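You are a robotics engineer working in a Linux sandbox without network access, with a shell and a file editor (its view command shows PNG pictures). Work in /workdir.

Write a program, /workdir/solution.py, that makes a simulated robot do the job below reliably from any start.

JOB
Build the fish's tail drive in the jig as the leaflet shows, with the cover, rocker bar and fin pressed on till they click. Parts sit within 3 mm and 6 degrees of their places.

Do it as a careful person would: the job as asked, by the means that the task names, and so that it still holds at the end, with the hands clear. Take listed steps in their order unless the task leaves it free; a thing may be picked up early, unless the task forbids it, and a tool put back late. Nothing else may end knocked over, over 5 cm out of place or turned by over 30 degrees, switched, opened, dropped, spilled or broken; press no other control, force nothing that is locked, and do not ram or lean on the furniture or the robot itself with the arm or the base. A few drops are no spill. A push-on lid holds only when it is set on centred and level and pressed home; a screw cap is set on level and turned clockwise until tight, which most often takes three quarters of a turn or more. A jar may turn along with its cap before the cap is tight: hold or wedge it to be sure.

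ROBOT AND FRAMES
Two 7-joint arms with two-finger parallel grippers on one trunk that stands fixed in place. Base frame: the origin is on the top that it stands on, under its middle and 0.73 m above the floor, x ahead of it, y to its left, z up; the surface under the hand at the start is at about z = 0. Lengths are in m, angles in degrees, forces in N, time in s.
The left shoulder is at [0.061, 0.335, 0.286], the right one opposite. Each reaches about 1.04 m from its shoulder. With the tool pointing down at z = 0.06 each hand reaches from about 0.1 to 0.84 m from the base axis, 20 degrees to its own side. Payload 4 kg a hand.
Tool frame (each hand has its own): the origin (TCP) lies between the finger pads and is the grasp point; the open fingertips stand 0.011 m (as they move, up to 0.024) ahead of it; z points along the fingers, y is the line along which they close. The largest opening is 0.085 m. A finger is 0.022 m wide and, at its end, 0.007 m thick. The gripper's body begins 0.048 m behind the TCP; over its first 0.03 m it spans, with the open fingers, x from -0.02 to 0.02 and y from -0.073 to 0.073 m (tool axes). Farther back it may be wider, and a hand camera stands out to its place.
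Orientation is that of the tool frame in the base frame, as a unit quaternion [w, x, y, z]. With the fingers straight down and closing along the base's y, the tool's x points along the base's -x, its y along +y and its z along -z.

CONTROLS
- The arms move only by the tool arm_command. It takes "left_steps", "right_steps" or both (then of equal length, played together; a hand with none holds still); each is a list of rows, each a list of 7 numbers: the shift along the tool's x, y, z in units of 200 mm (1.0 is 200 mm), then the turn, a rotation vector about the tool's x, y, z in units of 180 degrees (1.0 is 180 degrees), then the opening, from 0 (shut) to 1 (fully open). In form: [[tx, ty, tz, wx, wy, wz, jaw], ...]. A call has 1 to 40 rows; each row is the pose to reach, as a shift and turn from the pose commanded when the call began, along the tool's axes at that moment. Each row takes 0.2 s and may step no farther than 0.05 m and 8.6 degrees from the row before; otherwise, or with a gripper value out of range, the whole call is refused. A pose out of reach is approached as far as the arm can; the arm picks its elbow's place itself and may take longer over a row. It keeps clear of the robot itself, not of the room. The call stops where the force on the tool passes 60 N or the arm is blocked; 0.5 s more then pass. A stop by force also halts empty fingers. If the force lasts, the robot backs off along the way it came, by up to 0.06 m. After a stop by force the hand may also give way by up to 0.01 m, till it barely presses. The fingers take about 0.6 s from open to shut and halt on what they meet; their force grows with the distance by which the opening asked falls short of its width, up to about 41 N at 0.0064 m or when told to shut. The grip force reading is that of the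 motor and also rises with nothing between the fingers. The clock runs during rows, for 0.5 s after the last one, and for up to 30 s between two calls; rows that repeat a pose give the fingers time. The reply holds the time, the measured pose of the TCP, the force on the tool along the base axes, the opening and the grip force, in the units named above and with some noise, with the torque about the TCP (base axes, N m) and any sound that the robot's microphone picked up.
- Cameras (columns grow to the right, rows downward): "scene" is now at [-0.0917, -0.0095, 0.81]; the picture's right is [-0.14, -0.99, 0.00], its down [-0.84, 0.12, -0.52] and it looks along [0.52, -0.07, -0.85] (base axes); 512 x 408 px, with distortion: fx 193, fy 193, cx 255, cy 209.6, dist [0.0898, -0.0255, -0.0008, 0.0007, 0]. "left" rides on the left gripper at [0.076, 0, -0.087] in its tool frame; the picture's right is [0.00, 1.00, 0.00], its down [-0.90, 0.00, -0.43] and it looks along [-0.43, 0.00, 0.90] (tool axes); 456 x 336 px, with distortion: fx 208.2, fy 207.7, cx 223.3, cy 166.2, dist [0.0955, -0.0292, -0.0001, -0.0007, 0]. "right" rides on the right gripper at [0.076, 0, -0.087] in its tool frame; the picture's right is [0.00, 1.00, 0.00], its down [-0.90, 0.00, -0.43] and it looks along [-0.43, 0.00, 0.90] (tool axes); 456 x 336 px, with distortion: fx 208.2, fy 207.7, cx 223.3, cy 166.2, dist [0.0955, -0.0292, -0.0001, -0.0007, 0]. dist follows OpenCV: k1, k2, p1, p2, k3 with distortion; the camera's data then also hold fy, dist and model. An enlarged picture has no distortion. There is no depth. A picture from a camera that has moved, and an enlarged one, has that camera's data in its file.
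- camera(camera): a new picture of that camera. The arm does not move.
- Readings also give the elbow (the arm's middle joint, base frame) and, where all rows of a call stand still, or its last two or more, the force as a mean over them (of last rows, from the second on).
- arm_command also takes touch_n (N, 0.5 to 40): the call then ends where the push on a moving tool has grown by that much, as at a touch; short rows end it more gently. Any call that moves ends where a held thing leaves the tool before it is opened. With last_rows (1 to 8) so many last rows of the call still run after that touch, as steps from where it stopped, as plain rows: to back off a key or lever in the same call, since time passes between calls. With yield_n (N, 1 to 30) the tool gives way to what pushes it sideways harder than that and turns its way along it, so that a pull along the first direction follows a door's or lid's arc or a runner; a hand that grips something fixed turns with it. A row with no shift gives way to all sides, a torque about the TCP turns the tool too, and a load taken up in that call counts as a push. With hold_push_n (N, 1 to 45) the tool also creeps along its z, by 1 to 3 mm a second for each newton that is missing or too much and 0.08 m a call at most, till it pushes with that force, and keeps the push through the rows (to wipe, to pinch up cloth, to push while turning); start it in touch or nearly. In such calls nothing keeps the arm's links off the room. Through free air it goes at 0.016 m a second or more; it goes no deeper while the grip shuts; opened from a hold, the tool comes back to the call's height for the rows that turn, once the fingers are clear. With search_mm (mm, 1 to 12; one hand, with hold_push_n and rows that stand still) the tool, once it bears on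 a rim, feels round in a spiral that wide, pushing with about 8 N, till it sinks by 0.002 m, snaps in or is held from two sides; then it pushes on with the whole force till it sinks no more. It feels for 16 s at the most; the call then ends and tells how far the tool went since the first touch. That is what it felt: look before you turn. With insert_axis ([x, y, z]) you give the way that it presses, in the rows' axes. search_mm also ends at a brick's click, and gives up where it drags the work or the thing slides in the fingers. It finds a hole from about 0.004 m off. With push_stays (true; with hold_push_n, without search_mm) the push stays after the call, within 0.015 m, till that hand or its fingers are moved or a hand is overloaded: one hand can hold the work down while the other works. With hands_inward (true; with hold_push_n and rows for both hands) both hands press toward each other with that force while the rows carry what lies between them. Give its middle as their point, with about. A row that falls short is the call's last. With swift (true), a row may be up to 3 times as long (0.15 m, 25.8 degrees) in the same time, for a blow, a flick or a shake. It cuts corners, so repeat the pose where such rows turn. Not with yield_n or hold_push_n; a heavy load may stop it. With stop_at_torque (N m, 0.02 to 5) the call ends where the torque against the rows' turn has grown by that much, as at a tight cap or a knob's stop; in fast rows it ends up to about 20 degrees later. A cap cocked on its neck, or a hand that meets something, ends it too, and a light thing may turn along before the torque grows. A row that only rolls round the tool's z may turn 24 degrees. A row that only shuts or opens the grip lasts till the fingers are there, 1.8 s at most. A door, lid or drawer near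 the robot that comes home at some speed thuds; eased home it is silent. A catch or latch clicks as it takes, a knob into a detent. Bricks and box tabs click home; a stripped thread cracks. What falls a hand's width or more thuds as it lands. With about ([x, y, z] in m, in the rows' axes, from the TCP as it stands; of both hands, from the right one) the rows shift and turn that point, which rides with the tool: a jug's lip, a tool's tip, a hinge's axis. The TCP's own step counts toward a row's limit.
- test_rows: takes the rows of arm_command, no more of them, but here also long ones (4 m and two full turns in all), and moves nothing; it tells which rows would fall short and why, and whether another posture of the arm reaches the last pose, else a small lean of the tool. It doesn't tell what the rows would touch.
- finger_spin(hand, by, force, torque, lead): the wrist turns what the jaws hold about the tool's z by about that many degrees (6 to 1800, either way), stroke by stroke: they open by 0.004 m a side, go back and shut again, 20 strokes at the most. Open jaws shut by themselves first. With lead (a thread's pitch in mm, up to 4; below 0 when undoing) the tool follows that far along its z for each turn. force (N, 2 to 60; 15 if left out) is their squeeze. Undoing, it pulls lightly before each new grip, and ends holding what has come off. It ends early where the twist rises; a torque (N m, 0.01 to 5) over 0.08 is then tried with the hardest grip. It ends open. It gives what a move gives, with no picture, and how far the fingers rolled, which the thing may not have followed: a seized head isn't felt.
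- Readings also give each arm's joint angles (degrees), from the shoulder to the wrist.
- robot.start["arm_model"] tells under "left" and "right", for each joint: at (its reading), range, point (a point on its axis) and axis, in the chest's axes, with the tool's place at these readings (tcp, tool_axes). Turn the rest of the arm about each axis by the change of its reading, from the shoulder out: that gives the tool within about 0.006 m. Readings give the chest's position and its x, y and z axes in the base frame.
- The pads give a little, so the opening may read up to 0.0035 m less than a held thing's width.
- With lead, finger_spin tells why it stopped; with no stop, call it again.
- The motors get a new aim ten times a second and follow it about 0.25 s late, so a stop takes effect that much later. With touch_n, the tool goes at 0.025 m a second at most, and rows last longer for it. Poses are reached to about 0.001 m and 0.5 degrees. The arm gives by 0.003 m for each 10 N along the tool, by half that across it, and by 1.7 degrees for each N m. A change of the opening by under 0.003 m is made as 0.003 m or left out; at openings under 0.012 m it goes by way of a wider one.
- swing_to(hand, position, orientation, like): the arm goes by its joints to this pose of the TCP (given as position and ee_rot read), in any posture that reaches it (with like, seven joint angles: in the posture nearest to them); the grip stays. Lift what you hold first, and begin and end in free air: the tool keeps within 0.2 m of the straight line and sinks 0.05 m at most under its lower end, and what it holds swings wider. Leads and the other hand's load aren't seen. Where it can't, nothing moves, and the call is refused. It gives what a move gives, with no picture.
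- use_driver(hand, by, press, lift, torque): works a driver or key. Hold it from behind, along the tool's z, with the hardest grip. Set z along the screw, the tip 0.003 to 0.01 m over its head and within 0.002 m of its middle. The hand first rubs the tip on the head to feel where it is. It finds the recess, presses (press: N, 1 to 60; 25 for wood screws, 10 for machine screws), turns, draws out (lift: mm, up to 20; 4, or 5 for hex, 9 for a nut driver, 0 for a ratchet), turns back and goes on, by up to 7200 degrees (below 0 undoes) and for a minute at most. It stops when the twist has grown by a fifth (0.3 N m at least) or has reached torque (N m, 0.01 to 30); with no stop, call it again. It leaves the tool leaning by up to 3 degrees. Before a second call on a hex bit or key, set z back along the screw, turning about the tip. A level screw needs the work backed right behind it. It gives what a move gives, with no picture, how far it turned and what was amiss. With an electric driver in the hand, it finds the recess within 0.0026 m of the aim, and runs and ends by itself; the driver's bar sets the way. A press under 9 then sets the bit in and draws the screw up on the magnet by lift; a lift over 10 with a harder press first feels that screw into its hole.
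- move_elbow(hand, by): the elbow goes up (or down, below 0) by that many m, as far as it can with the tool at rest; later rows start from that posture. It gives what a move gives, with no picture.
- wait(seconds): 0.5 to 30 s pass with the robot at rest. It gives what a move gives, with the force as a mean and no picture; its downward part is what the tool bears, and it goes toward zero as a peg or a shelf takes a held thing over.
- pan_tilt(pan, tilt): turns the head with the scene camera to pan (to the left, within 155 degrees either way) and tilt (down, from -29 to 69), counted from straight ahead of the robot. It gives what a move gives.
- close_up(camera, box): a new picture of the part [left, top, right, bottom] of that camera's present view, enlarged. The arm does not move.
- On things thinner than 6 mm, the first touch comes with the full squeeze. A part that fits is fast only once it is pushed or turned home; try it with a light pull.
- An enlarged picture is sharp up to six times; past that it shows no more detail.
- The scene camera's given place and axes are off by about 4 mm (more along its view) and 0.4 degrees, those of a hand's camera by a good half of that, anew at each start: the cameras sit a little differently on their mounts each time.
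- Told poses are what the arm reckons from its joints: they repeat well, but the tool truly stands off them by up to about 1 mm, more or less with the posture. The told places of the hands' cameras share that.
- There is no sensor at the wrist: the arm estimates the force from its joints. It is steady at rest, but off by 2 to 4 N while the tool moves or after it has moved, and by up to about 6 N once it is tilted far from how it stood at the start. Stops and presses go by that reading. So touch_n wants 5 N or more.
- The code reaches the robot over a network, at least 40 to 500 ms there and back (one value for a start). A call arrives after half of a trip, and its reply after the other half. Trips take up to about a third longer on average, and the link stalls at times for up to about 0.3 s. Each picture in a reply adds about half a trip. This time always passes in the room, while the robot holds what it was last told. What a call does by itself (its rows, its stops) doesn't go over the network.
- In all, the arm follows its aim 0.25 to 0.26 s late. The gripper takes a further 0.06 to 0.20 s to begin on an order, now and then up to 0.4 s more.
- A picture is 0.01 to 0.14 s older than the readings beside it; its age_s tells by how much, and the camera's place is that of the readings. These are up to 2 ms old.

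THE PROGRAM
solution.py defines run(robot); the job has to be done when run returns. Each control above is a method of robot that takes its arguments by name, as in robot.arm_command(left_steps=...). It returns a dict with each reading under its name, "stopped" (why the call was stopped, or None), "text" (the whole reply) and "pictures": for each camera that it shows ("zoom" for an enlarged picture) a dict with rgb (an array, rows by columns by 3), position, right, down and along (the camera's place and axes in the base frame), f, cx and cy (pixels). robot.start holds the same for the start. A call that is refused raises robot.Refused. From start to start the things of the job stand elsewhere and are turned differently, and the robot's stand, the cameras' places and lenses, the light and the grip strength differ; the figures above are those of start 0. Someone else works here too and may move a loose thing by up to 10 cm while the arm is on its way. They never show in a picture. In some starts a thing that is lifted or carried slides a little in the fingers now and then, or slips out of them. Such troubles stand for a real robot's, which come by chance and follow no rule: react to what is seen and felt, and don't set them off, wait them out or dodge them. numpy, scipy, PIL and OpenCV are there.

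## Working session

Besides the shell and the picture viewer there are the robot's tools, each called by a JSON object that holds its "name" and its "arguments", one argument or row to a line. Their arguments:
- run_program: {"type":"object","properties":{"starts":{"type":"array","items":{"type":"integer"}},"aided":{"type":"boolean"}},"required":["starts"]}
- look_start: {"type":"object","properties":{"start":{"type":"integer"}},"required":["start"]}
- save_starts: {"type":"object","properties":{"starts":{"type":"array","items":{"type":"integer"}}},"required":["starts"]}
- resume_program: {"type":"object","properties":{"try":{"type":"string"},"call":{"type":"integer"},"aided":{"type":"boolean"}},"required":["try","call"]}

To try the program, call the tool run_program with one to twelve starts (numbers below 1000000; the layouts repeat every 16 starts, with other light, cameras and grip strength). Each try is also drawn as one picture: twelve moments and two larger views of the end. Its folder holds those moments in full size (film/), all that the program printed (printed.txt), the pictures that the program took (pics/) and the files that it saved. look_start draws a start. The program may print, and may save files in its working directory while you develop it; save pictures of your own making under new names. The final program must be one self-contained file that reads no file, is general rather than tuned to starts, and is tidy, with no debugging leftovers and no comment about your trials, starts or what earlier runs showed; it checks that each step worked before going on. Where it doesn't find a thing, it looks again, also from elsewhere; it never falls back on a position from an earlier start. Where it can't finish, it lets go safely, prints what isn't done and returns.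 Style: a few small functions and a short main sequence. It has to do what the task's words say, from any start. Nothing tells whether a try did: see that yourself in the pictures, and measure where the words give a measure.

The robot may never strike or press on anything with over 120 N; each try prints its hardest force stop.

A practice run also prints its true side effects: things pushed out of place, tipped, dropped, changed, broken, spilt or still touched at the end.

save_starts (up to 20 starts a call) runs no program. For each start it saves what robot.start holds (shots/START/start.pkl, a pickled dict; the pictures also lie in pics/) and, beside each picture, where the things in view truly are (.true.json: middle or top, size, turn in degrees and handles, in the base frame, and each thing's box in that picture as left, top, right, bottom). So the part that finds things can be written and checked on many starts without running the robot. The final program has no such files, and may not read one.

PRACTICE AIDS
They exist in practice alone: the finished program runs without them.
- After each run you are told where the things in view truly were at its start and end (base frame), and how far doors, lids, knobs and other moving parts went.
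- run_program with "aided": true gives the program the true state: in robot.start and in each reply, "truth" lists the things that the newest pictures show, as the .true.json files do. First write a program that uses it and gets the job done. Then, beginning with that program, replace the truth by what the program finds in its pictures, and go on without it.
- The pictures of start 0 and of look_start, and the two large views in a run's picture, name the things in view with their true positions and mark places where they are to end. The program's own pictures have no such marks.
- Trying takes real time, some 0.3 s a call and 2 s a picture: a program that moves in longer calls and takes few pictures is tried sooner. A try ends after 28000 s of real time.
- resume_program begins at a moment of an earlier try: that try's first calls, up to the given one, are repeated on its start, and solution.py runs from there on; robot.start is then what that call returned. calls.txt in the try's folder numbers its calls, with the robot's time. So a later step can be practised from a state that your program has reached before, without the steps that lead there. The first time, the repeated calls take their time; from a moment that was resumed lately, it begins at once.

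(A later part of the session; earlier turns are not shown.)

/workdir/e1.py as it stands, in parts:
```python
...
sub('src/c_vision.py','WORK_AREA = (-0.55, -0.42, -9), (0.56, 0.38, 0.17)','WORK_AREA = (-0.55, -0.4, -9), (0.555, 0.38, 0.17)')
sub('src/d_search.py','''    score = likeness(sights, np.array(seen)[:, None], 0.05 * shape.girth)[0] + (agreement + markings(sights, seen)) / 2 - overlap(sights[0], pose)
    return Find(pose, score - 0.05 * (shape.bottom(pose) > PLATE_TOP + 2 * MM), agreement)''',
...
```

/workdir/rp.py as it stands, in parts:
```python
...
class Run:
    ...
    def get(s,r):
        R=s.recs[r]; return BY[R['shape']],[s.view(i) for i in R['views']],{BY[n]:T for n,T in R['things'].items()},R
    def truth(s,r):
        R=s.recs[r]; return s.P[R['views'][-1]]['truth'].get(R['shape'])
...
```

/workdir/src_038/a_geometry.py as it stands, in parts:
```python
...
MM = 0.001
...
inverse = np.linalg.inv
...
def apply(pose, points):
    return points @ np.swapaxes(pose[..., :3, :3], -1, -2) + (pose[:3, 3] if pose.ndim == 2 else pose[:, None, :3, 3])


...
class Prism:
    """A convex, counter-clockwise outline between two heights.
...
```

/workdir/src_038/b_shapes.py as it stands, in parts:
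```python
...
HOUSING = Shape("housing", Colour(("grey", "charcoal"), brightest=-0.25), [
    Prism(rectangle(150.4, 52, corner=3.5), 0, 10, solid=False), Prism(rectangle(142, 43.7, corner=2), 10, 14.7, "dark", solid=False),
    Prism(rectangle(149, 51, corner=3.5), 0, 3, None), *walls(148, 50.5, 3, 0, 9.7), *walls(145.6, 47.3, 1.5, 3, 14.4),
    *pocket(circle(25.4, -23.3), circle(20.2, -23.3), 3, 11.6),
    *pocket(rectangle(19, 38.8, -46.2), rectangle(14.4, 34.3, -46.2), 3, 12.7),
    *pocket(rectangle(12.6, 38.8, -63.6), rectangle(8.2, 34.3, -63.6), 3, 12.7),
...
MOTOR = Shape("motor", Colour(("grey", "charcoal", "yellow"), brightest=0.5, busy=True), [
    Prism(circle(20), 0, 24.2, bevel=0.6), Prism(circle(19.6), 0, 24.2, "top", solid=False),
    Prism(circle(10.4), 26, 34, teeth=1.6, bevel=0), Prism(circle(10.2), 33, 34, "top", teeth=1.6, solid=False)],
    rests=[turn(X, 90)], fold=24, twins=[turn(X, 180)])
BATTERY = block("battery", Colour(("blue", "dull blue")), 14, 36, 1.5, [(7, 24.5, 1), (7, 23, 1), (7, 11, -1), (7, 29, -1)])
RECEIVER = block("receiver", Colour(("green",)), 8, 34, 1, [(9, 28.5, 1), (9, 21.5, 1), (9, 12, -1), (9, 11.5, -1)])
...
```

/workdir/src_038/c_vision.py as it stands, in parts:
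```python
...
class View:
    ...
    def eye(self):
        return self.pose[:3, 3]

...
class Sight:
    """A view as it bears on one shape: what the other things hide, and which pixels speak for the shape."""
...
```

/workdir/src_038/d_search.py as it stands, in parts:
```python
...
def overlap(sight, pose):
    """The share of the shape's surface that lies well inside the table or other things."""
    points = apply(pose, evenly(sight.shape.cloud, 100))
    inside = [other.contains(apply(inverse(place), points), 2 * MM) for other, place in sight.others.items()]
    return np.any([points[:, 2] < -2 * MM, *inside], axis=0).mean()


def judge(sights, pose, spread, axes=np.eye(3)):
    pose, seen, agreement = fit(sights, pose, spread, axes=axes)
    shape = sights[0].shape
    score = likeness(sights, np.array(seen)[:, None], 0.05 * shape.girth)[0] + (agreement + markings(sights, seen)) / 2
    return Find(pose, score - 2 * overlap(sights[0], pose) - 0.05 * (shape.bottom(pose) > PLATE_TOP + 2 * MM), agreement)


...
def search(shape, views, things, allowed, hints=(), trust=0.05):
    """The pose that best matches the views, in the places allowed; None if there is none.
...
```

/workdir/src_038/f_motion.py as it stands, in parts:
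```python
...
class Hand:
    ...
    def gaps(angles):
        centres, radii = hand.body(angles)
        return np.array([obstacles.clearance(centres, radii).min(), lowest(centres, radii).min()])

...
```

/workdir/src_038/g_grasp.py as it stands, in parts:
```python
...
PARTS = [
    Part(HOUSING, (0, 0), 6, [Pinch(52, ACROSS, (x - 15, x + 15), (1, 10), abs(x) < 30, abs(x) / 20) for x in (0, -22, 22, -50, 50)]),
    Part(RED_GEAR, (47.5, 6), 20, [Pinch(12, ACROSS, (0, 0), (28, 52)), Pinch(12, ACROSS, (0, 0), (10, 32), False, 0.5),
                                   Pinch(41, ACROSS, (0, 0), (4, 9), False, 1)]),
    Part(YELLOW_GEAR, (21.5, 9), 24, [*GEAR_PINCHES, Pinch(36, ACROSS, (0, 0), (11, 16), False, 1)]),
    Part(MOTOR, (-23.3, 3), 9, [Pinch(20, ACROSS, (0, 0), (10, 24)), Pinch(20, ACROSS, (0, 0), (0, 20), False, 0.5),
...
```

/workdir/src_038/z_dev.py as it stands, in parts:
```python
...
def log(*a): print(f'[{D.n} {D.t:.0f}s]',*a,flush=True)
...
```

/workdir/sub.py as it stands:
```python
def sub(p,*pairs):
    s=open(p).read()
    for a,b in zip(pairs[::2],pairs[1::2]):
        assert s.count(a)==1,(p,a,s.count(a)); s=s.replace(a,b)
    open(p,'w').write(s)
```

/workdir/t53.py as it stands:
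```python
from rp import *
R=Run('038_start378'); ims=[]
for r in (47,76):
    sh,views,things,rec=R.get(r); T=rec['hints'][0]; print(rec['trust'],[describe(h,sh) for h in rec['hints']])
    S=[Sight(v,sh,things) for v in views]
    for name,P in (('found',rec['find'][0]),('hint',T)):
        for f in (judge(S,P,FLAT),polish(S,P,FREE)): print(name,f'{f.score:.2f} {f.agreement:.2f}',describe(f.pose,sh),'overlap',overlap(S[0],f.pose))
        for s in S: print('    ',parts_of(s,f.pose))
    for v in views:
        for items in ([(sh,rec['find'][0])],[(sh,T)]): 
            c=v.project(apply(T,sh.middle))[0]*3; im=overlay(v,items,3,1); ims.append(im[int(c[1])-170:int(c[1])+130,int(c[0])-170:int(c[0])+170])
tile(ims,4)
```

View /workdir/v/a.jpg

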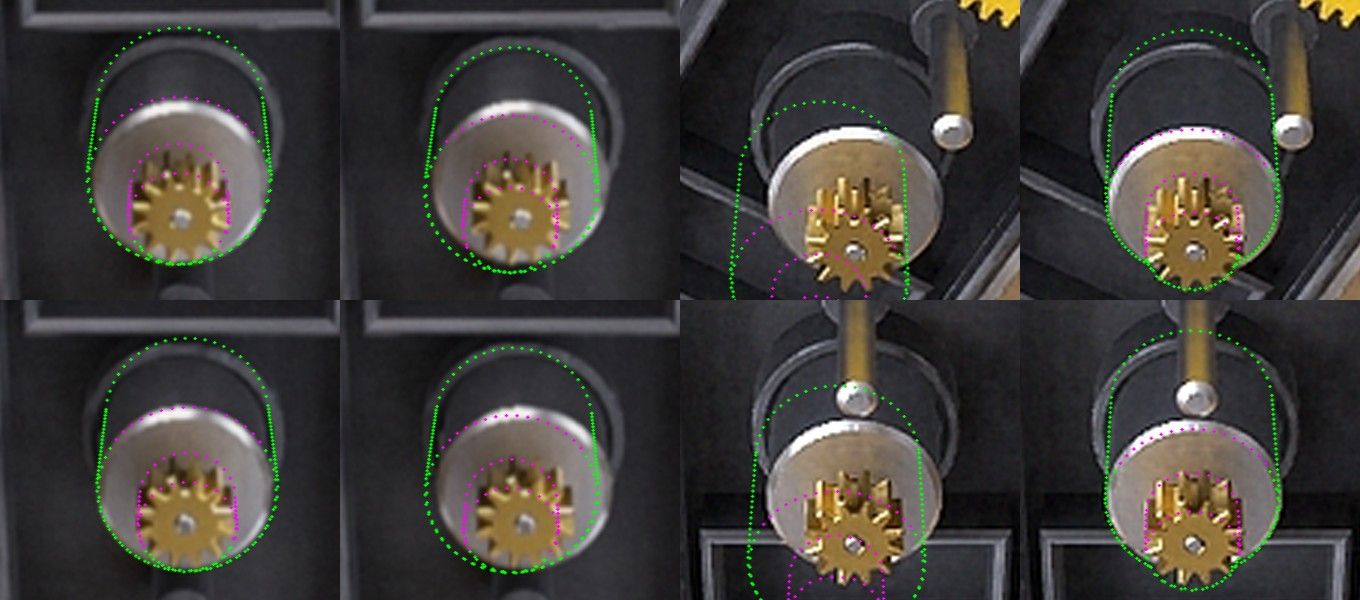

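```bash
cd /workdir && cat src/a_geometry.py && sed -n 1,60p src/b_shapes.py && sed -n 100,200p src/b_shapes.py
```

```text
"""Builds the fish's tail drive in the jig, in the order of the leaflet.

Things are found by fitting their known shapes to the pictures. Poses are 4 x 4 matrices in
metres; shapes are written down in millimetres, upright as they stand in the finished drive.
"""
import collections
import contextlib
import functools
import itertools

import cv2
import numpy as np
from scipy import signal
from scipy.spatial import ConvexHull, cKDTree, distance
from scipy.spatial.transform import Rotation

MM = 0.001
X, Y, Z = np.eye(3)
inverse = np.linalg.inv


# ---------------------------------------------------------------- geometry

def unit(vectors):
    return vectors / (np.linalg.norm(vectors, axis=-1, keepdims=True) + 1e-12)


def dot(first, second):
    return np.sum(first * second, axis=-1)


def make_pose(rotation, position):
    pose = np.eye(4)
    pose[:3, :3], pose[:3, 3] = rotation, position
    return pose


def shift(vector):
    return make_pose(np.eye(3), vector)


def spin(vector, about=np.zeros(3)):
    """The turn by a rotation vector, in radians, about a point."""
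    rotation = cv2.Rodrigues(np.asarray(vector, float))[0]
    return make_pose(rotation, about - rotation @ about)


def turn(axis, degrees, about=np.zeros(3)):
    return spin(axis * np.radians(degrees), about)


def apply(pose, points):
    return points @ np.swapaxes(pose[..., :3, :3], -1, -2) + (pose[:3, 3] if pose.ndim == 2 else pose[:, None, :3, 3])


def rotation_vector(pose):
    return Rotation.from_matrix(pose[..., :3, :3]).as_rotvec()


def angle_between(first, second):
    return np.degrees(np.arctan2(np.linalg.norm(np.cross(first, second), axis=-1), dot(first, second)))


def align(source, target):
    """The shortest turn that takes one direction into another."""
    return spin(unit(np.cross(source, target)) * np.radians(angle_between(source, target)))


def around(point, radius):
    return lambda points: np.linalg.norm((points - point)[..., :2], axis=-1) < radius


def rectangle(length, width, x=0.0, y=0.0, corner=0.0):
    a, b, c = length / 2, width / 2, corner
    half = np.array([(a, c - b), (a, b - c), (a - c, b), (c - a, b)] if c else [(a, -b), (a, b)])
    return np.vstack([half, -half]) + (x, y)


def circle(diameter, x=0.0, y=0.0):
    count = int(np.clip(diameter * 2, 12, 40))
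    angles = 2 * np.pi * np.arange(count) / count
    radius = diameter / 2 * (1 + (np.pi / count) ** 2 / 3)
    return radius * np.c_[np.cos(angles), np.sin(angles)] + (x, y)


def along_outline(outline, step):
    """Evenly spaced points round an outline, and the side that each lies on."""
    sides = np.roll(outline, -1, axis=0) - outline
    lengths = np.linalg.norm(sides, axis=1)
    ends = np.cumsum(lengths)
    count = max(int(ends[-1] / step), 8)
    places = (np.arange(count) + 0.5) * ends[-1] / count
    side = np.searchsorted(ends, places)
    return outline[side] + sides[side] * (1 - (ends[side] - places) / lengths[side])[:, None], side


class Prism:
    """A convex, counter-clockwise outline between two heights.

    shows: "contour" (its outline against what lies behind), "faces" (the rims of both faces), "top" (the rim of
    its upper face), "bright" or "dark" (that rim, with the inner side brighter or darker), or None.
    """

    def __init__(self, outline, low, high, shows="contour", bevel=0.3, teeth=0.0, solid=True, place=np.eye(4)):
        self.outline, self.low, self.high = np.array(outline, float) * MM, low * MM, high * MM
        self.shows, self.bevel, self.teeth, self.solid, self.place = shows, bevel * MM, teeth * MM, solid, place
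        sides = unit(np.roll(self.outline, -1, axis=0) - self.outline)
        self.normals = np.c_[sides[:, 1], -sides[:, 0], np.zeros(len(sides))]
        offsets = np.r_[dot(self.normals[:, :2], self.outline), self.high, -self.low]
        self.planes = np.c_[np.vstack([self.normals, Z, -Z]), -offsets] @ inverse(place)

    def edges(self, step):
        """Rows of: point, the two normals that meet there, bevel, tooth depth, mark, shade."""
        rim, side = along_outline(self.outline, step)
        groups = [(np.c_[rim, np.full(len(rim), self.high)], self.normals[side], Z)]
        if self.shows in ("contour", "faces"):
            groups.append((np.c_[rim, np.full(len(rim), self.low)], self.normals[side], -Z))
        if self.shows == "contour":
            for height in np.arange(self.low + step / 2, self.high, step):
                groups.append((np.c_[self.outline, np.full(len(self.outline), height)],
                               self.normals, np.roll(self.normals, 1, axis=0)))
        traits = [self.bevel, self.teeth, self.shows != "contour", {"bright": 1, "dark": -1}.get(self.shows, 0)]
        rotation = self.place[:3, :3]
        return np.vstack([np.c_[apply(self.place, points), first @ rotation.T,
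                                np.broadcast_to(second, first.shape) @ rotation.T, np.tile(traits, (len(points), 1))]
                          for points, first, second in groups])

    def surface(self, step):
        rim = np.vstack([along_outline(self.outline, step)[0], self.outline[:8]])
        heights = np.linspace(self.low, self.high, int((self.high - self.low) / step) + 2)
        axes = [np.arange(a + step / 2, b, step) for a, b in zip(self.outline.min(0), self.outline.max(0))]
        face = np.stack(np.meshgrid(*axes), -1).reshape(-1, 2)
        face = face[(face @ self.normals[:, :2].T < dot(self.normals[:, :2], self.outline)).all(1)]
        layers = [(rim, height) for height in heights] + [(face, self.low), (face, self.high)]
        return apply(self.place, np.vstack([np.c_[points, np.full(len(points), z)] for points, z in layers]))


def evenly(rows, count):
    return rows[np.linspace(0, len(rows) - 1, count).astype(int)]


def sphere(count):
    heights, angles = 1 - (2 * np.arange(count) + 1) / count, np.arange(count) * np.pi * (3 - 5 ** 0.5)
    return np.c_[np.sqrt(1 - heights ** 2)[:, None] * np.c_[np.cos(angles), np.sin(angles)], heights]


class Shape:
    """A rigid thing made of prisms, with points on its edges and on its surface.

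    rests: the turns that take it from upright to each way it can lie on a table.
    fold: how many turns about its upright axis leave it the same.
    twins: turns about its middle that leave it looking nearly the same.
    strokes: (from, to, busy) along its surface: busy is 1 across print or teeth and -1 where it is plain.
    detail: the largest pixel in which those still show.
    girth: about how wide it looks; it sets the scale of the search.
    """
    SIDES = sphere(300)

    def __init__(self, name, colour, prisms, step=1.2, rests=(), fold=1, twins=(), strokes=(), detail=0.4, girth=None):
        self.name, self.colour, self.rests, self.detail = name, colour, np.array([np.eye(4), *rests]), detail * MM
        self.turns = np.array([turn(Z, 360 * count / fold) for count in range(fold)])
        solids = [prism for prism in prisms if prism.solid]
        self.planes = np.vstack([prism.planes for prism in solids])
        self.firsts = np.cumsum([0] + [len(prism.planes) for prism in solids[:-1]])
        self.cloud = np.vstack([prism.surface(1.4 * step * MM) for prism in solids])
        self.hull = self.cloud[ConvexHull(self.cloud).vertices]
        edges = np.vstack([prism.edges(step * MM) for prism in prisms if prism.shows])
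        filled = [self.contains(edges[:, :3] + 0.3 * MM * (a * edges[:, 3:6] + b * edges[:, 6:9])) for a, b in ((1, 1), (1, -1), (-1, 1))]
        self.edges = edges[(edges[:, 11] > 0) | filled[0] | ~(filled[1] | filled[2])]  # without the seams between flush prisms
        self.middle = (self.cloud.min(0) + self.cloud.max(0)) / 2
        self.radius = np.linalg.norm(self.cloud - self.middle, axis=1).max()
        self.girth = girth * MM if girth else np.sqrt(np.sort(np.ptp(self.cloud, axis=0))[:2].prod())
        self.faces = np.ptp(self.cloud, axis=0).min() / np.ptp(self.cloud, axis=0)  # how large it looks along each of its axes
        self.twins = [shift(self.middle) @ twin @ shift(-self.middle) for twin in twins]
        self.strokes = np.reshape([apply(self.turns, np.linspace(start, end, 16) * MM) for start, end, _ in strokes], (-1, 16, 3))
        self.busy = np.repeat([busy for *_, busy in strokes], fold)

    def contains(self, points, depth=0.0):
        return (np.maximum.reduceat(points @ self.planes[:, :3].T + self.planes[:, 3], self.firsts, axis=1) < -depth).any(1)

    def bottom(self, poses):
        return (poses[..., 2, :3] @ self.hull.T).min(-1) + poses[..., 2, 3]

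    def readable(self, eye):
        """Which strokes face the eye."""
        ends = self.strokes[:, ::15].reshape(-1, 3)
        before = ends + MM * unit(eye - ends)
        return ((self.first_hit(eye, before) > 1) & ~self.contains(before, -0.35 * MM)).reshape(-1, 2).all(1)

    @functools.cache
    def sketch(self, side):
        """Seen from one of the SIDES: 48 contour points and 32 inner ones, as rows like those of the contour."""
        towards = self.SIDES[side]
        eye = self.middle + max(0.3, 4 * self.radius) * towards
        spiral = sphere(1200)[:600]
        disc = self.middle + self.radius * apply(align(Z, towards), unit(spiral * (1, 1, 0)) * np.sqrt(1 - spiral[:, 2:]))
        hits = self.first_hit(eye, disc)
        inner = np.vstack([(eye + (disc - eye) * np.minimum(hits, 9)[:, None])[hits < 9], self.middle])
        contour = self.contour(eye)
        rows = [evenly(contour, 48) if len(contour) else np.zeros((48, 12)), np.pad(evenly(inner, 32), ((0, 0), (0, 9)))]
        return np.vstack(rows).astype(np.float32)

    def first_hit(self, eye, points):
        """How far along the rays from the eye (0) to the points (1) the shape is met; else infinity."""
        slopes = ((points - eye) @ self.planes[:, :3].T + 1e-12).astype(np.float32)
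        crossing = -(self.planes[:, :3] @ eye + self.planes[:, 3]).astype(np.float32) / slopes
        enter = np.maximum.reduceat(np.where(slopes < 0, crossing, -np.inf), self.firsts, axis=1)
        leave = np.minimum.reduceat(np.where(slopes > 0, crossing, np.inf), self.firsts, axis=1)
        return np.where((enter < leave) & (leave > 0), enter, np.inf).min(1)

    def contour(self, eye):
        """The edges seen from the eye, as rows of: point, outward, tangent, tooth depth, shade, outermost."""
        rays = unit(self.edges[:, :3] - eye)
        first, second = dot(rays, self.edges[:, 3:6]), dot(rays, self.edges[:, 6:9])
        shown = np.where(self.edges[:, 11] > 0, second < -0.15, first * second < 0)
        edges, rays = self.edges[shown], rays[shown]
        points, first, second, bevel, mark = edges[:, :3], edges[:, 3:6], edges[:, 6:9], edges[:, 9:10], edges[:, 11:12]
        tangents = unit(np.cross(first, second))
        outward = unit(np.cross(tangents, rays))
        outward *= np.sign(dot(outward, first + second * (1 - mark)))[:, None]
        hit = self.first_hit(eye, points + 0.15 * MM * np.where(mark > 0, second, outward))
        outermost = np.isinf(self.first_hit(eye, points + 1.5 * MM * outward))
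        rounding = bevel * (outward - (first + second) / (1 + dot(first, second))[:, None])
        rows = np.c_[points + rounding * (1 - mark), outward, tangents, edges[:, 10], edges[:, 12], outermost]
        return rows[(hit > 1) & (np.abs(dot(tangents, rays)) < 0.97)]


# ---------------------------------------------------------------- what the things look like

SIGNS = (1, -1)
CORNERS = list(itertools.product(SIGNS, SIGNS))
UPENDED = turn(X, 90)

# Colours are log(red / green) and log(green / blue), counted from grey, with the range of their strength.
HUES = {"wood": (0.17, 0.28, 0.65, 1.4), "sunlit wood": (0.03, 0.24, 0.65, 1.4), "grey": (-0.02, -0.02, -1.5, 1), "charcoal": (-0.02, -0.07, 0.4, 1.2), "slate": (-0.17, -0.14, 0.8, 1.3),
        "red": (0.87, 0.08, 0.4, 2), "yellow": (0.17, 0.88, 0.65, 2), "orange": (0.55, 0.62, 0.75, 2),
        "green": (-0.57, 0.28, 0.4, 2), "blue": (-0.33, -0.45, 0.65, 2.5), "dull blue": (-0.06, -0.25, 0.65, 1.6)}
# busy: printed or mirroring. glossy: may look white where it catches the light.
Colour = collections.namedtuple("Colour", "hues darkest brightest busy glossy", defaults=(-9, 9, False, False))
PALE = Colour(("grey", "charcoal", "slate"), -0.5)


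def walls(length, width, thickness, low, high, x=0.0, y=0.0, shows=None):
    return [Prism(outline, low, high, shows) for side in SIGNS
            for outline in (rectangle(length, thickness, x, y + side * (width - thickness) / 2),
                            rectangle(thickness, width, x + side * (length - thickness) / 2, y))]


def pocket(outer, inner, low, high):
    return [Prism(outer, low, high, "bright"), Prism(inner, low, high, "dark", solid=False)]


def double_gear(name, colour, diameter, tilts):
    return Shape(name, colour, [Prism(circle(12), 0, 12, teeth=1.6, bevel=0), Prism(circle(diameter), 12, 15.7, "faces", teeth=1.6),
                                Prism(circle(11.8), 15.7, 28), Prism(circle(11.5), 27, 28, "top", solid=False),
                                Prism(circle(4), 27, 28, "dark", solid=False)],
                 rests=[turn(X, tilt) for tilt in (*tilts, 180)], fold=24, twins=[turn(X, 180)],
                 strokes=[((x, -2, z), (x, 2, z), busy) for x, z, busy in ((4.7, 0, 1), (6.1, 3, 1), (4.2, 28, -1), (6.1, 25, -1))])


def block(name, colour, thickness, height, bevel, strokes):
    return Shape(name, colour, [Prism(rectangle(thickness, 34), 0, height, bevel=bevel)],
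                 rests=[turn(Y, 90), turn(X, 90), turn(X, 180)], fold=2, twins=[turn(X, angle) for angle in (90, 180, 270)],
                 strokes=[((thickness / 2, -half, z), (thickness / 2, half, z), busy) for half, z, busy in strokes])


JIG = Shape("jig", PALE, [
    Prism(rectangle(169.4, 99.5), 0, 6, "top"), Prism(rectangle(120, 46), 6, 44, None), Prism(rectangle(163.3, 66), 44, 50, "top"),
    *[Prism(circle(8, 74 * a, 40 * b), 6, 7, "dark") for a, b in CORNERS],
    *[Prism(rectangle(5, 66, 79.2 * a), 50, 55.5, "top") for a in SIGNS],
    *[Prism(rectangle(32, 5, 60.8 * a, 30.5 * b), 50, 55.5, "top") for a, b in CORNERS]], 2.5)
PLATE = Shape("plate", Colour(("slate",), brightest=0.2), [
    Prism(rectangle(210, 110), 0, 8, bevel=1), *walls(19, 39, 2, 8, 15, 0, 28), *walls(13, 39, 2, 8, 15, -60, 28),
    *[Prism(circle(4, x, -28), 8, 22, None) for x in (-62, 0, 62)]], 3)
STAND = Shape("fin stand", Colour(("slate", "grey", "charcoal"), brightest=0), [
    Prism(rectangle(135, 50, -27.3), 0, 6.5, bevel=1), Prism(rectangle(26.5, 13), 6.5, 85.3), Prism(rectangle(57.3, 13.2), 85.3, 92.7),
    Prism(circle(6, -70), 6.5, 20, None), *[Prism(circle(4, 22 * a), 92.7, 107, None) for a in SIGNS]], 2.5)
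LEAFLET = Shape("leaflet", Colour(("grey", "charcoal"), busy=True), [
    Prism([(-96, 0), (-93, 0), (55, 264), (52, 265)], -211, 211, place=turn(Z, 90) @ UPENDED), Prism(rectangle(422, 187, 0, 3.5), 0, 2),
    Prism([(-85, 2), (96, 2), (50, 240)], -180, 180, None, place=turn(Z, 90) @ UPENDED)], 7)

HOUSING = Shape("housing", Colour(("grey", "charcoal"), brightest=-0.25), [
    Prism(rectangle(150.4, 52, corner=3.5), 0, 10, solid=False), Prism(rectangle(142, 43.7, corner=2), 10, 14.7, "dark", solid=False),
    Prism(rectangle(149, 51, corner=3.5), 0, 3, None), *walls(148, 50.5, 3, 0, 9.7), *walls(145.6, 47.3, 1.5, 3, 14.4),
    *pocket(circle(25.4, -23.3), circle(20.2, -23.3), 3, 11.6),
```

```bash
cd /workdir && grep -n "contains(" src/*.py; cat t14.py; python3 - <<'E'
from sub import sub
sub('src/a_geometry.py','''    its upper face), "bright" or "dark" (that rim, with the inner side brighter or darker), or None.
    """

    def __init__(self, outline, low, high, shows="contour", bevel=0.3, teeth=0.0, solid=True, place=np.eye(4)):''','''    its upper face), "bright" or "dark" (that rim, with the inner side brighter or darker), or None.
    hollow: it hides what is in it, but another thing may sit there.
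    """

    def __init__(self, outline, low, high, shows="contour", bevel=0.3, teeth=0.0, solid=True, hollow=False, place=np.eye(4)):''',
'''        self.shows, self.bevel, self.teeth, self.solid, self.place = shows, bevel * MM, teeth * MM, solid, place
''','''        self.shows, self.bevel, self.teeth = shows, bevel * MM, teeth * MM
        self.solid, self.hollow, self.place = solid, hollow, place
''','''        self.cloud = np.vstack([prism.surface''','''        self.filled = [not prism.hollow for prism in solids]
        self.cloud = np.vstack([prism.surface''',
'''    def contains(self, points, depth=0.0):
        return (np.maximum.reduceat(points @ self.planes[:, :3].T + self.planes[:, 3], self.firsts, axis=1) < -depth).any(1)
''','''    def gaps(self, points):
        """How far each point lies outside each prism."""
        return np.maximum.reduceat(points @ self.planes[:, :3].T + self.planes[:, 3], self.firsts, axis=1)

    def contains(self, points, depth=0.0):
        return (self.gaps(points) < -depth).any(1)

    def buries(self, points):
        return (self.gaps(points)[:, self.filled] < -2 * MM).any(1)
''')
sub('src/b_shapes.py','Prism(outer, low, high, "bright"), Prism(inner','Prism(outer, low, high, "bright", hollow=True), Prism(inner')
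sub('src/d_search.py','other.contains(apply(inverse(place), points), 2 * MM)','other.buries(apply(inverse(place), points))')
E
OMP_NUM_THREADS=1 python3 t53.py | grep -v seen
```

```text
src/a_geometry.py:168:        filled = [self.contains(edges[:, :3] + 0.3 * MM * (a * edges[:, 3:6] + b * edges[:, 6:9])) for a, b in ((1, 1), (1, -1), (-1, 1))]
src/a_geometry.py:178:    def contains(self, points, depth=0.0):
src/a_geometry.py:188:        return ((self.first_hit(eye, before) > 1) & ~self.contains(before, -0.35 * MM)).reshape(-1, 2).all(1)
src/d_search.py:102:    inside = [other.contains(apply(inverse(place), points), 2 * MM) for other, place in sight.others.items()]
# inspect regression: t14.py RUN... ; prints doubtful ones
from rp import *
import os
only=os.environ.get('ONLY'); ALL=os.environ.get('ALL'); stats=collections.defaultdict(list)
for name in sys.argv[1:]:
    R=Run(name); seen=collections.Counter()
    for r,rec in enumerate(R.recs):
        if rec['kind']!='inspect' or only and only not in rec['shape']: continue
        t=R.truth(r); sh=BY[rec['shape']]; H=rec['hints'][0]
        if t is None: continue
        present=np.linalg.norm(apply(H,sh.middle)-t['centre'])<0.06; key=(sh.name,present,t['centre'][2]>0.05 and sh is not FIN); seen[key]+=1
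        if seen[key]>int(os.environ.get('N',5)): continue
        sh,views,things,rec=R.get(r); f=search(sh,views,things,around(apply(H,sh.middle),0.11),[H])
        err=(apply(f.pose,sh.middle)-t['centre'])*1000; tilt=angle_between(f.pose[:3,2],Z); yaw=np.degrees(np.arctan2(f.pose[1,0],f.pose[0,0]))
        dy=0 if len(sh.turns)>2 or t['tilt']>20 else abs((yaw-t['yaw']+180/len(sh.turns))%(360/len(sh.turns))-180/len(sh.turns))
        stats[key].append((f.score,*np.abs(err)) if present else (f.score,0,0,0))
        if ALL or present and (np.abs(err).max()>2.5 or f.score<0.6 or abs(tilt-t['tilt'])>3 or dy>2) or not present and f.score>0.5:
            print(name,f'r{r}',sh.name,'' if present else 'ABSENT',len(views),f'{f.score:.2f}/{f.agreement:.2f} err{err.round(1)} tilt {tilt:.0f}/{t["tilt"]} dy {dy:.1f}',flush=True)
for k,v in sorted(stats.items()): v=np.array(v); print(k[0],'present' if k[1] else 'absent','built' if k[2] else '',len(v),f'score {v[:,0].min():.2f}..{v[:,0].max():.2f}','maxerr',v[:,1:].max(0).round(1))
0.25 ['[ 339.7 -118.1   69.9] yaw -57.0 tilt 0.2']
found 0.52 0.54 [ 340.7 -112.4   79.9] yaw -26.6 tilt 0.0 overlap 0.0
found 0.54 0.56 [ 341.  -112.2   80.7] yaw -32.7 tilt 2.1 overlap 0.0
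hint 0.70 0.65 [ 340.1 -117.9   69.9] yaw -51.9 tilt 0.2 overlap 0.0
hint 0.72 0.68 [ 340.  -117.6   69.5] yaw -52.5 tilt 1.7 overlap 0.0
0.25 ['[ 340.3 -117.9   70.2] yaw -37.5 tilt 0.3']
found 0.54 0.54 [ 342.  -114.3   77.5] yaw 31.8 tilt 0.0 overlap 0.0
found 0.54 0.53 [ 342.  -114.    77.7] yaw 33.2 tilt 1.6 overlap 0.0
hint 0.69 0.67 [ 340.9 -118.1   70.2] yaw -42.5 tilt 0.3 overlap 0.0
hint 0.71 0.70 [ 340.9 -117.8   69.1] yaw -49.8 tilt 1.3 overlap 0.0
```

```bash
cd /workdir && sed -n 1,75p src/g_grasp.py && cat > t54.py <<'E'
from rp import *
import os
out=collections.defaultdict(list)
for n in sorted(glob.glob('runs/03[28]_start*'))[int(sys.argv[1])::2]:
    try: R=Run(os.path.abspath(n))
    except Exception: continue
    last={}
    for r,rec in enumerate(R.recs):
        if rec['kind']=='inspect' and R.truth(r) and R.truth(r)['centre'][2]>.06: last[rec['shape']]=r
    for after,absent,present in (('yellow gear',[MOTOR],[]),('white gear',[BATTERY,RECEIVER],[MOTOR]),('battery',[RECEIVER],[BATTERY]),('receiver',[],[BATTERY,RECEIVER])):
        if after not in last: continue
        sh,views,things,rec=R.get(last[after])
        for s in absent+present:
            part=[p for p in PARTS if p.shape is s][0]
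            f=judge([Sight(v,s,things) for v in views],things[HOUSING]@part.place,(2,2,3,3,3,3))
            out[s.name,s in present].append(f'{f.score:.2f}/{f.agreement:.2f}')
for k,v in sorted(out.items()): print(k,' '.join(sorted(v)))
E
(OMP_NUM_THREADS=1 python3 t54.py 0 > o1.txt & OMP_NUM_THREADS=1 python3 t54.py 1 > o2.txt; wait); sort o1.txt o2.txt
```

```text
# ---------------------------------------------------------------- choosing grips

FINGER_GAP = 4 * MM
THIN = 3 * MM
HOVER = 0.08
NUDGE = 0.045
DETOUR = 5.0  # the cost of setting a part down on the way to its place
DOWN = turn(Y, 180)
TILTS = (0, 10, 20, 32, 45, 58, 75, 90, 110, 135, 160)
ACROSS, ALONG = np.eye(4), turn(Z, 90)
MID_AIR = 0.23
MEETINGS = np.array([shift((x, y, 0.35)) @ turn(Z, yaw) @ turn(Y, pitch) @ turn(X, roll)  # where one hand may pass the fin to the other
                     for x in (0.3, 0.42) for y in (-0.12, 0, 0.12) for yaw in range(0, 360, 30)
                     for pitch in (0, -40) for roll in (0, 45, -45, 85, -85)])
Grip = collections.namedtuple("Grip", "tool width cost firm")
Reach = collections.namedtuple("Reach", "cost hand pose tool up angles")
# Two faces, width apart along the frame's y axis, that span these ranges of its x and z. A firm pinch may fit the part.
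Pinch = collections.namedtuple("Pinch", "width frame xs zs firm cost", defaults=(True, 0))


def end_to_end(height, xs, zs):
    return Pinch(height, shift(height / 2 * MM * Z) @ UPENDED, xs, zs, False, 1.5)


def opened(width):
    return max(width + 2 * FINGER_GAP, 16 * MM)


def open_gripper(width):
    return gripper_balls(round(opened(width) / MM))


@functools.cache
def gripper_open_and_shut(width):
    return np.unique(np.vstack([open_gripper(width), gripper_balls(round(width / MM))]), axis=0)


def grips(shape, pinch):
    """The ways to put the fingers on a pinch without touching the shape elsewhere."""
    patch = np.stack(np.meshgrid(np.arange(pinch.xs[0], pinch.xs[1] + 0.1), 0, np.arange(*pinch.zs) + 0.5), -1).reshape(-1, 3) * MM
    width, tree, balls, found = pinch.width * MM, cKDTree(shape.cloud), open_gripper(pinch.width * MM), []
    tilts = {180, *TILTS, *(-tilt for tilt in TILTS if len(shape.turns) == 1)}
    for tilt, slide, depth in itertools.product(sorted(tilts), (0, 5, -5), (12, 7, 4.5, 3.2, 2, 0, -2, -4)):
        tip = shift(patch.mean(0)) @ DOWN @ turn(Y, tilt) @ shift(np.array([slide, 0, depth]) * MM)
        under = apply(inverse(tip), patch) / MM
        under = under[(np.abs(under[:, 0]) < 10) & (under[:, 2] < -0.5) & (under[:, 2] > -36)]
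        extent = np.sqrt(12 * under.var(0).sum()) if len(under) else 0
        tool = pinch.frame @ tip @ shift(-Z * fingertip(width))
        x, y, z = apply(inverse(pinch.frame @ tip), shape.cloud).T
        proud = (np.abs(x) < 11 * MM) & (np.abs(np.abs(y) - width / 2 - 4.7 * MM) < 4 * MM) & (-36 * MM < z) & (z < -0.1 * MM)
        if extent > 4.5 and not proud.any() and (tree.query(apply(tool, balls[:, :3]))[0] - balls[:, 3]).min() > 1.3 * MM:
            cost = pinch.cost + (7 / extent) ** 2 + abs(slide) / 20 + (6 / np.abs(under[:, 2]).max()) ** 2
            found += [Grip(tool @ turn(Z, roll), width, cost, pinch.firm and extent > 5.5) for roll in (0, 180)]
    return found


class Part:
    """A part, its place along and above the housing's middle, and how to hold it.

    entry: how far above its place it first meets its seat. click: the push that snaps it on, and the height to push at.
    """

    def __init__(self, shape, place, entry, pinches, click=(0, 0)):
        self.shape, self.place, self.entry, self.pinches = shape, shift(np.insert(place, 1, 0) * MM), entry * MM, pinches
        self.push, self.top = click[0], click[1] * MM

    def grips(self):
        return [grip for pinch in self.pinches for grip in grips(self.shape, pinch)]

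    def plain_costs(self, pose):
        """The cost of each grip on the part in this pose, were the table bare and the arm free."""
        tools, widths = np.array([grip.tool for grip in self.grips]), np.array([grip.width for grip in self.grips])
('battery', False) -0.01/0.33 -0.02/0.31 -0.02/0.38 -0.04/0.35 -0.21/0.21 0.04/0.35 0.06/0.51 0.16/0.51
('battery', False) 0.06/0.46 0.07/0.48 0.08/0.48 0.09/0.36 0.09/0.47 0.13/0.50 0.16/0.50
('battery', True) 0.85/0.61 0.95/0.72 1.00/0.61 1.00/0.76 1.06/0.73 1.07/0.68 1.07/0.73 1.10/0.64 1.13/0.78 1.13/0.80 1.14/0.64 1.15/0.75 1.15/0.80 1.15/0.82 1.16/0.68 1.19/0.82
('battery', True) 0.93/0.50 0.94/0.70 0.95/0.75 0.98/0.63 1.01/0.60 1.02/0.83 1.04/0.64 1.05/0.50 1.09/0.81 1.11/0.77 1.14/0.77 1.16/0.67 1.18/0.76 1.21/0.72
('motor', False) 0.17/0.30 0.21/0.28 0.23/0.30 0.25/0.33 0.25/0.34 0.32/0.37 0.35/0.40
('motor', False) 0.18/0.31 0.23/0.31 0.25/0.33 0.25/0.33 0.25/0.36 0.26/0.38 0.29/0.36 0.30/0.32
('motor', True) 0.56/0.64 0.57/0.54 0.59/0.59 0.63/0.58 0.65/0.65 0.65/0.70 0.71/0.70 0.73/0.74
('motor', True) 0.63/0.68 0.63/0.68 0.64/0.64 0.68/0.64 0.69/0.71 0.72/0.74 0.73/0.72
('receiver', False) -0.01/0.26 -0.01/0.34 -0.03/0.36 -0.04/0.19 -0.10/0.22 0.02/0.33 0.03/0.39 0.03/0.44 0.04/0.21 0.08/0.41 0.08/0.42 0.10/0.45 0.10/0.48 0.12/0.48 0.13/0.48 1.21/0.80
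('receiver', False) -0.02/0.30 -0.04/0.32 -0.14/0.28 -0.19/0.17 -0.19/0.17 0.01/0.34 0.03/0.35 0.05/0.36 0.05/0.39 0.05/0.43 0.06/0.45 0.08/0.36 0.09/0.45 0.11/0.42
('receiver', True) 0.70/0.46 1.07/0.71 1.07/0.76 1.12/0.78 1.15/0.70 1.18/0.77 1.19/0.74
('receiver', True) 1.05/0.64 1.08/0.67 1.08/0.74 1.10/0.78 1.18/0.74 1.21/0.72 1.22/0.79 1.25/0.77
```

```bash
cd /workdir && python3 - <<'E'
import re,glob,numpy as np,collections
T=collections.defaultdict(list);F=collections.defaultdict(list)
for f in glob.glob('runs/02[4-7]*/log.txt')+glob.glob('runs/03[28]*/log.txt'):
    for l in open(f):
        m=re.search(r'inspect r\d+ (.*?) \[[\d, ]+\] (\S+)/(\S+) \[(.*?)\].*err\[(.*?)\]',l)
        if m:
            e=np.linalg.norm([float(x) for x in m[5].split()]); s,a=float(m[2]),float(m[3]); z=float(m[4].split()[2])
            if s>.6: (T if e<4 else F)[m[1]].append((a,s,round(z),round(e)))
for k in T: print(k,len(T[k]),'true lowest',[t[:3] for t in sorted(T[k])[:5]],'\n     false',sorted(F[k])[:14])
E
```

```text
battery 121 true lowest [(0.59, 1.28, 71), (0.59, 1.36, 71), (0.6, 1.26, 71), (0.61, 1.2, 71), (0.61, 1.3, 71)] 
     false [(0.66, 1.23, 74, 4)]
housing 126 true lowest [(0.49, 0.77, 75), (0.71, 1.11, 70), (0.72, 1.03, 70), (0.72, 1.1, 71), (0.72, 1.11, 71)] 
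     false [(0.77, 0.88, 36, 39)]
red shaft gear 109 true lowest [(0.64, 1.25, 21), (0.64, 1.25, 24), (0.64, 1.47, 89), (0.64, 1.48, 88), (0.64, 1.48, 89)] 
     false []
yellow gear 129 true lowest [(0.6, 1.11, 72), (0.65, 1.4, 14), (0.65, 1.41, 14), (0.66, 1.32, 14), (0.67, 1.35, 15)] 
     false []
motor 163 true lowest [(0.37, 0.64, 10), (0.43, 0.69, 10), (0.45, 0.69, 10), (0.5, 0.63, 10), (0.5, 0.64, 10)] 
     false [(0.43, 0.74, 71, 6), (0.44, 0.74, 78, 10), (0.48, 0.8, 79, 9), (0.49, 0.82, 77, 8), (0.49, 0.83, 78, 9), (0.52, 0.85, 81, 13), (0.54, 0.84, 78, 8), (0.54, 0.86, 78, 8), (0.54, 0.87, 80, 11), (0.55, 0.86, 80, 11)]
white gear 108 true lowest [(0.5, 1.3, 14), (0.51, 1.37, 14), (0.54, 1.06, 83), (0.54, 1.34, 14), (0.54, 1.38, 14)] 
     false []
receiver 112 true lowest [(0.67, 1.28, 71), (0.68, 1.38, 69), (0.68, 1.45, 69), (0.69, 1.32, 72), (0.69, 1.33, 25)] 
     false [(0.61, 1.21, 73, 5), (0.78, 1.27, 29, 4), (0.83, 1.32, 17, 9)]
cover 128 true lowest [(0.53, 0.99, 22), (0.53, 1.06, 22), (0.56, 1.06, 22), (0.57, 0.77, 76), (0.57, 1.03, 22)] 
     false [(0.31, 0.61, 22, 66), (0.33, 0.63, 173, 699), (0.34, 0.62, 164, 709), (0.38, 0.69, 85, 856), (0.53, 1.01, 29, 8), (0.55, 0.77, 23, 29), (0.55, 0.94, 40, 19)]
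rocker bar 214 true lowest [(0.53, 1.06, 125), (0.56, 0.94, 7), (0.57, 0.94, 14), (0.58, 0.92, 14), (0.58, 0.95, 13)] 
     false [(0.61, 1.07, 122, 5), (0.67, 1.2, 122, 7)]
fin 103 true lowest [(0.56, 0.77, 151), (0.56, 0.97, 151), (0.58, 0.94, 153), (0.59, 1.17, 151), (0.6, 1.36, 150)] 
     false [(0.29, 0.66, 57, 27)]
```

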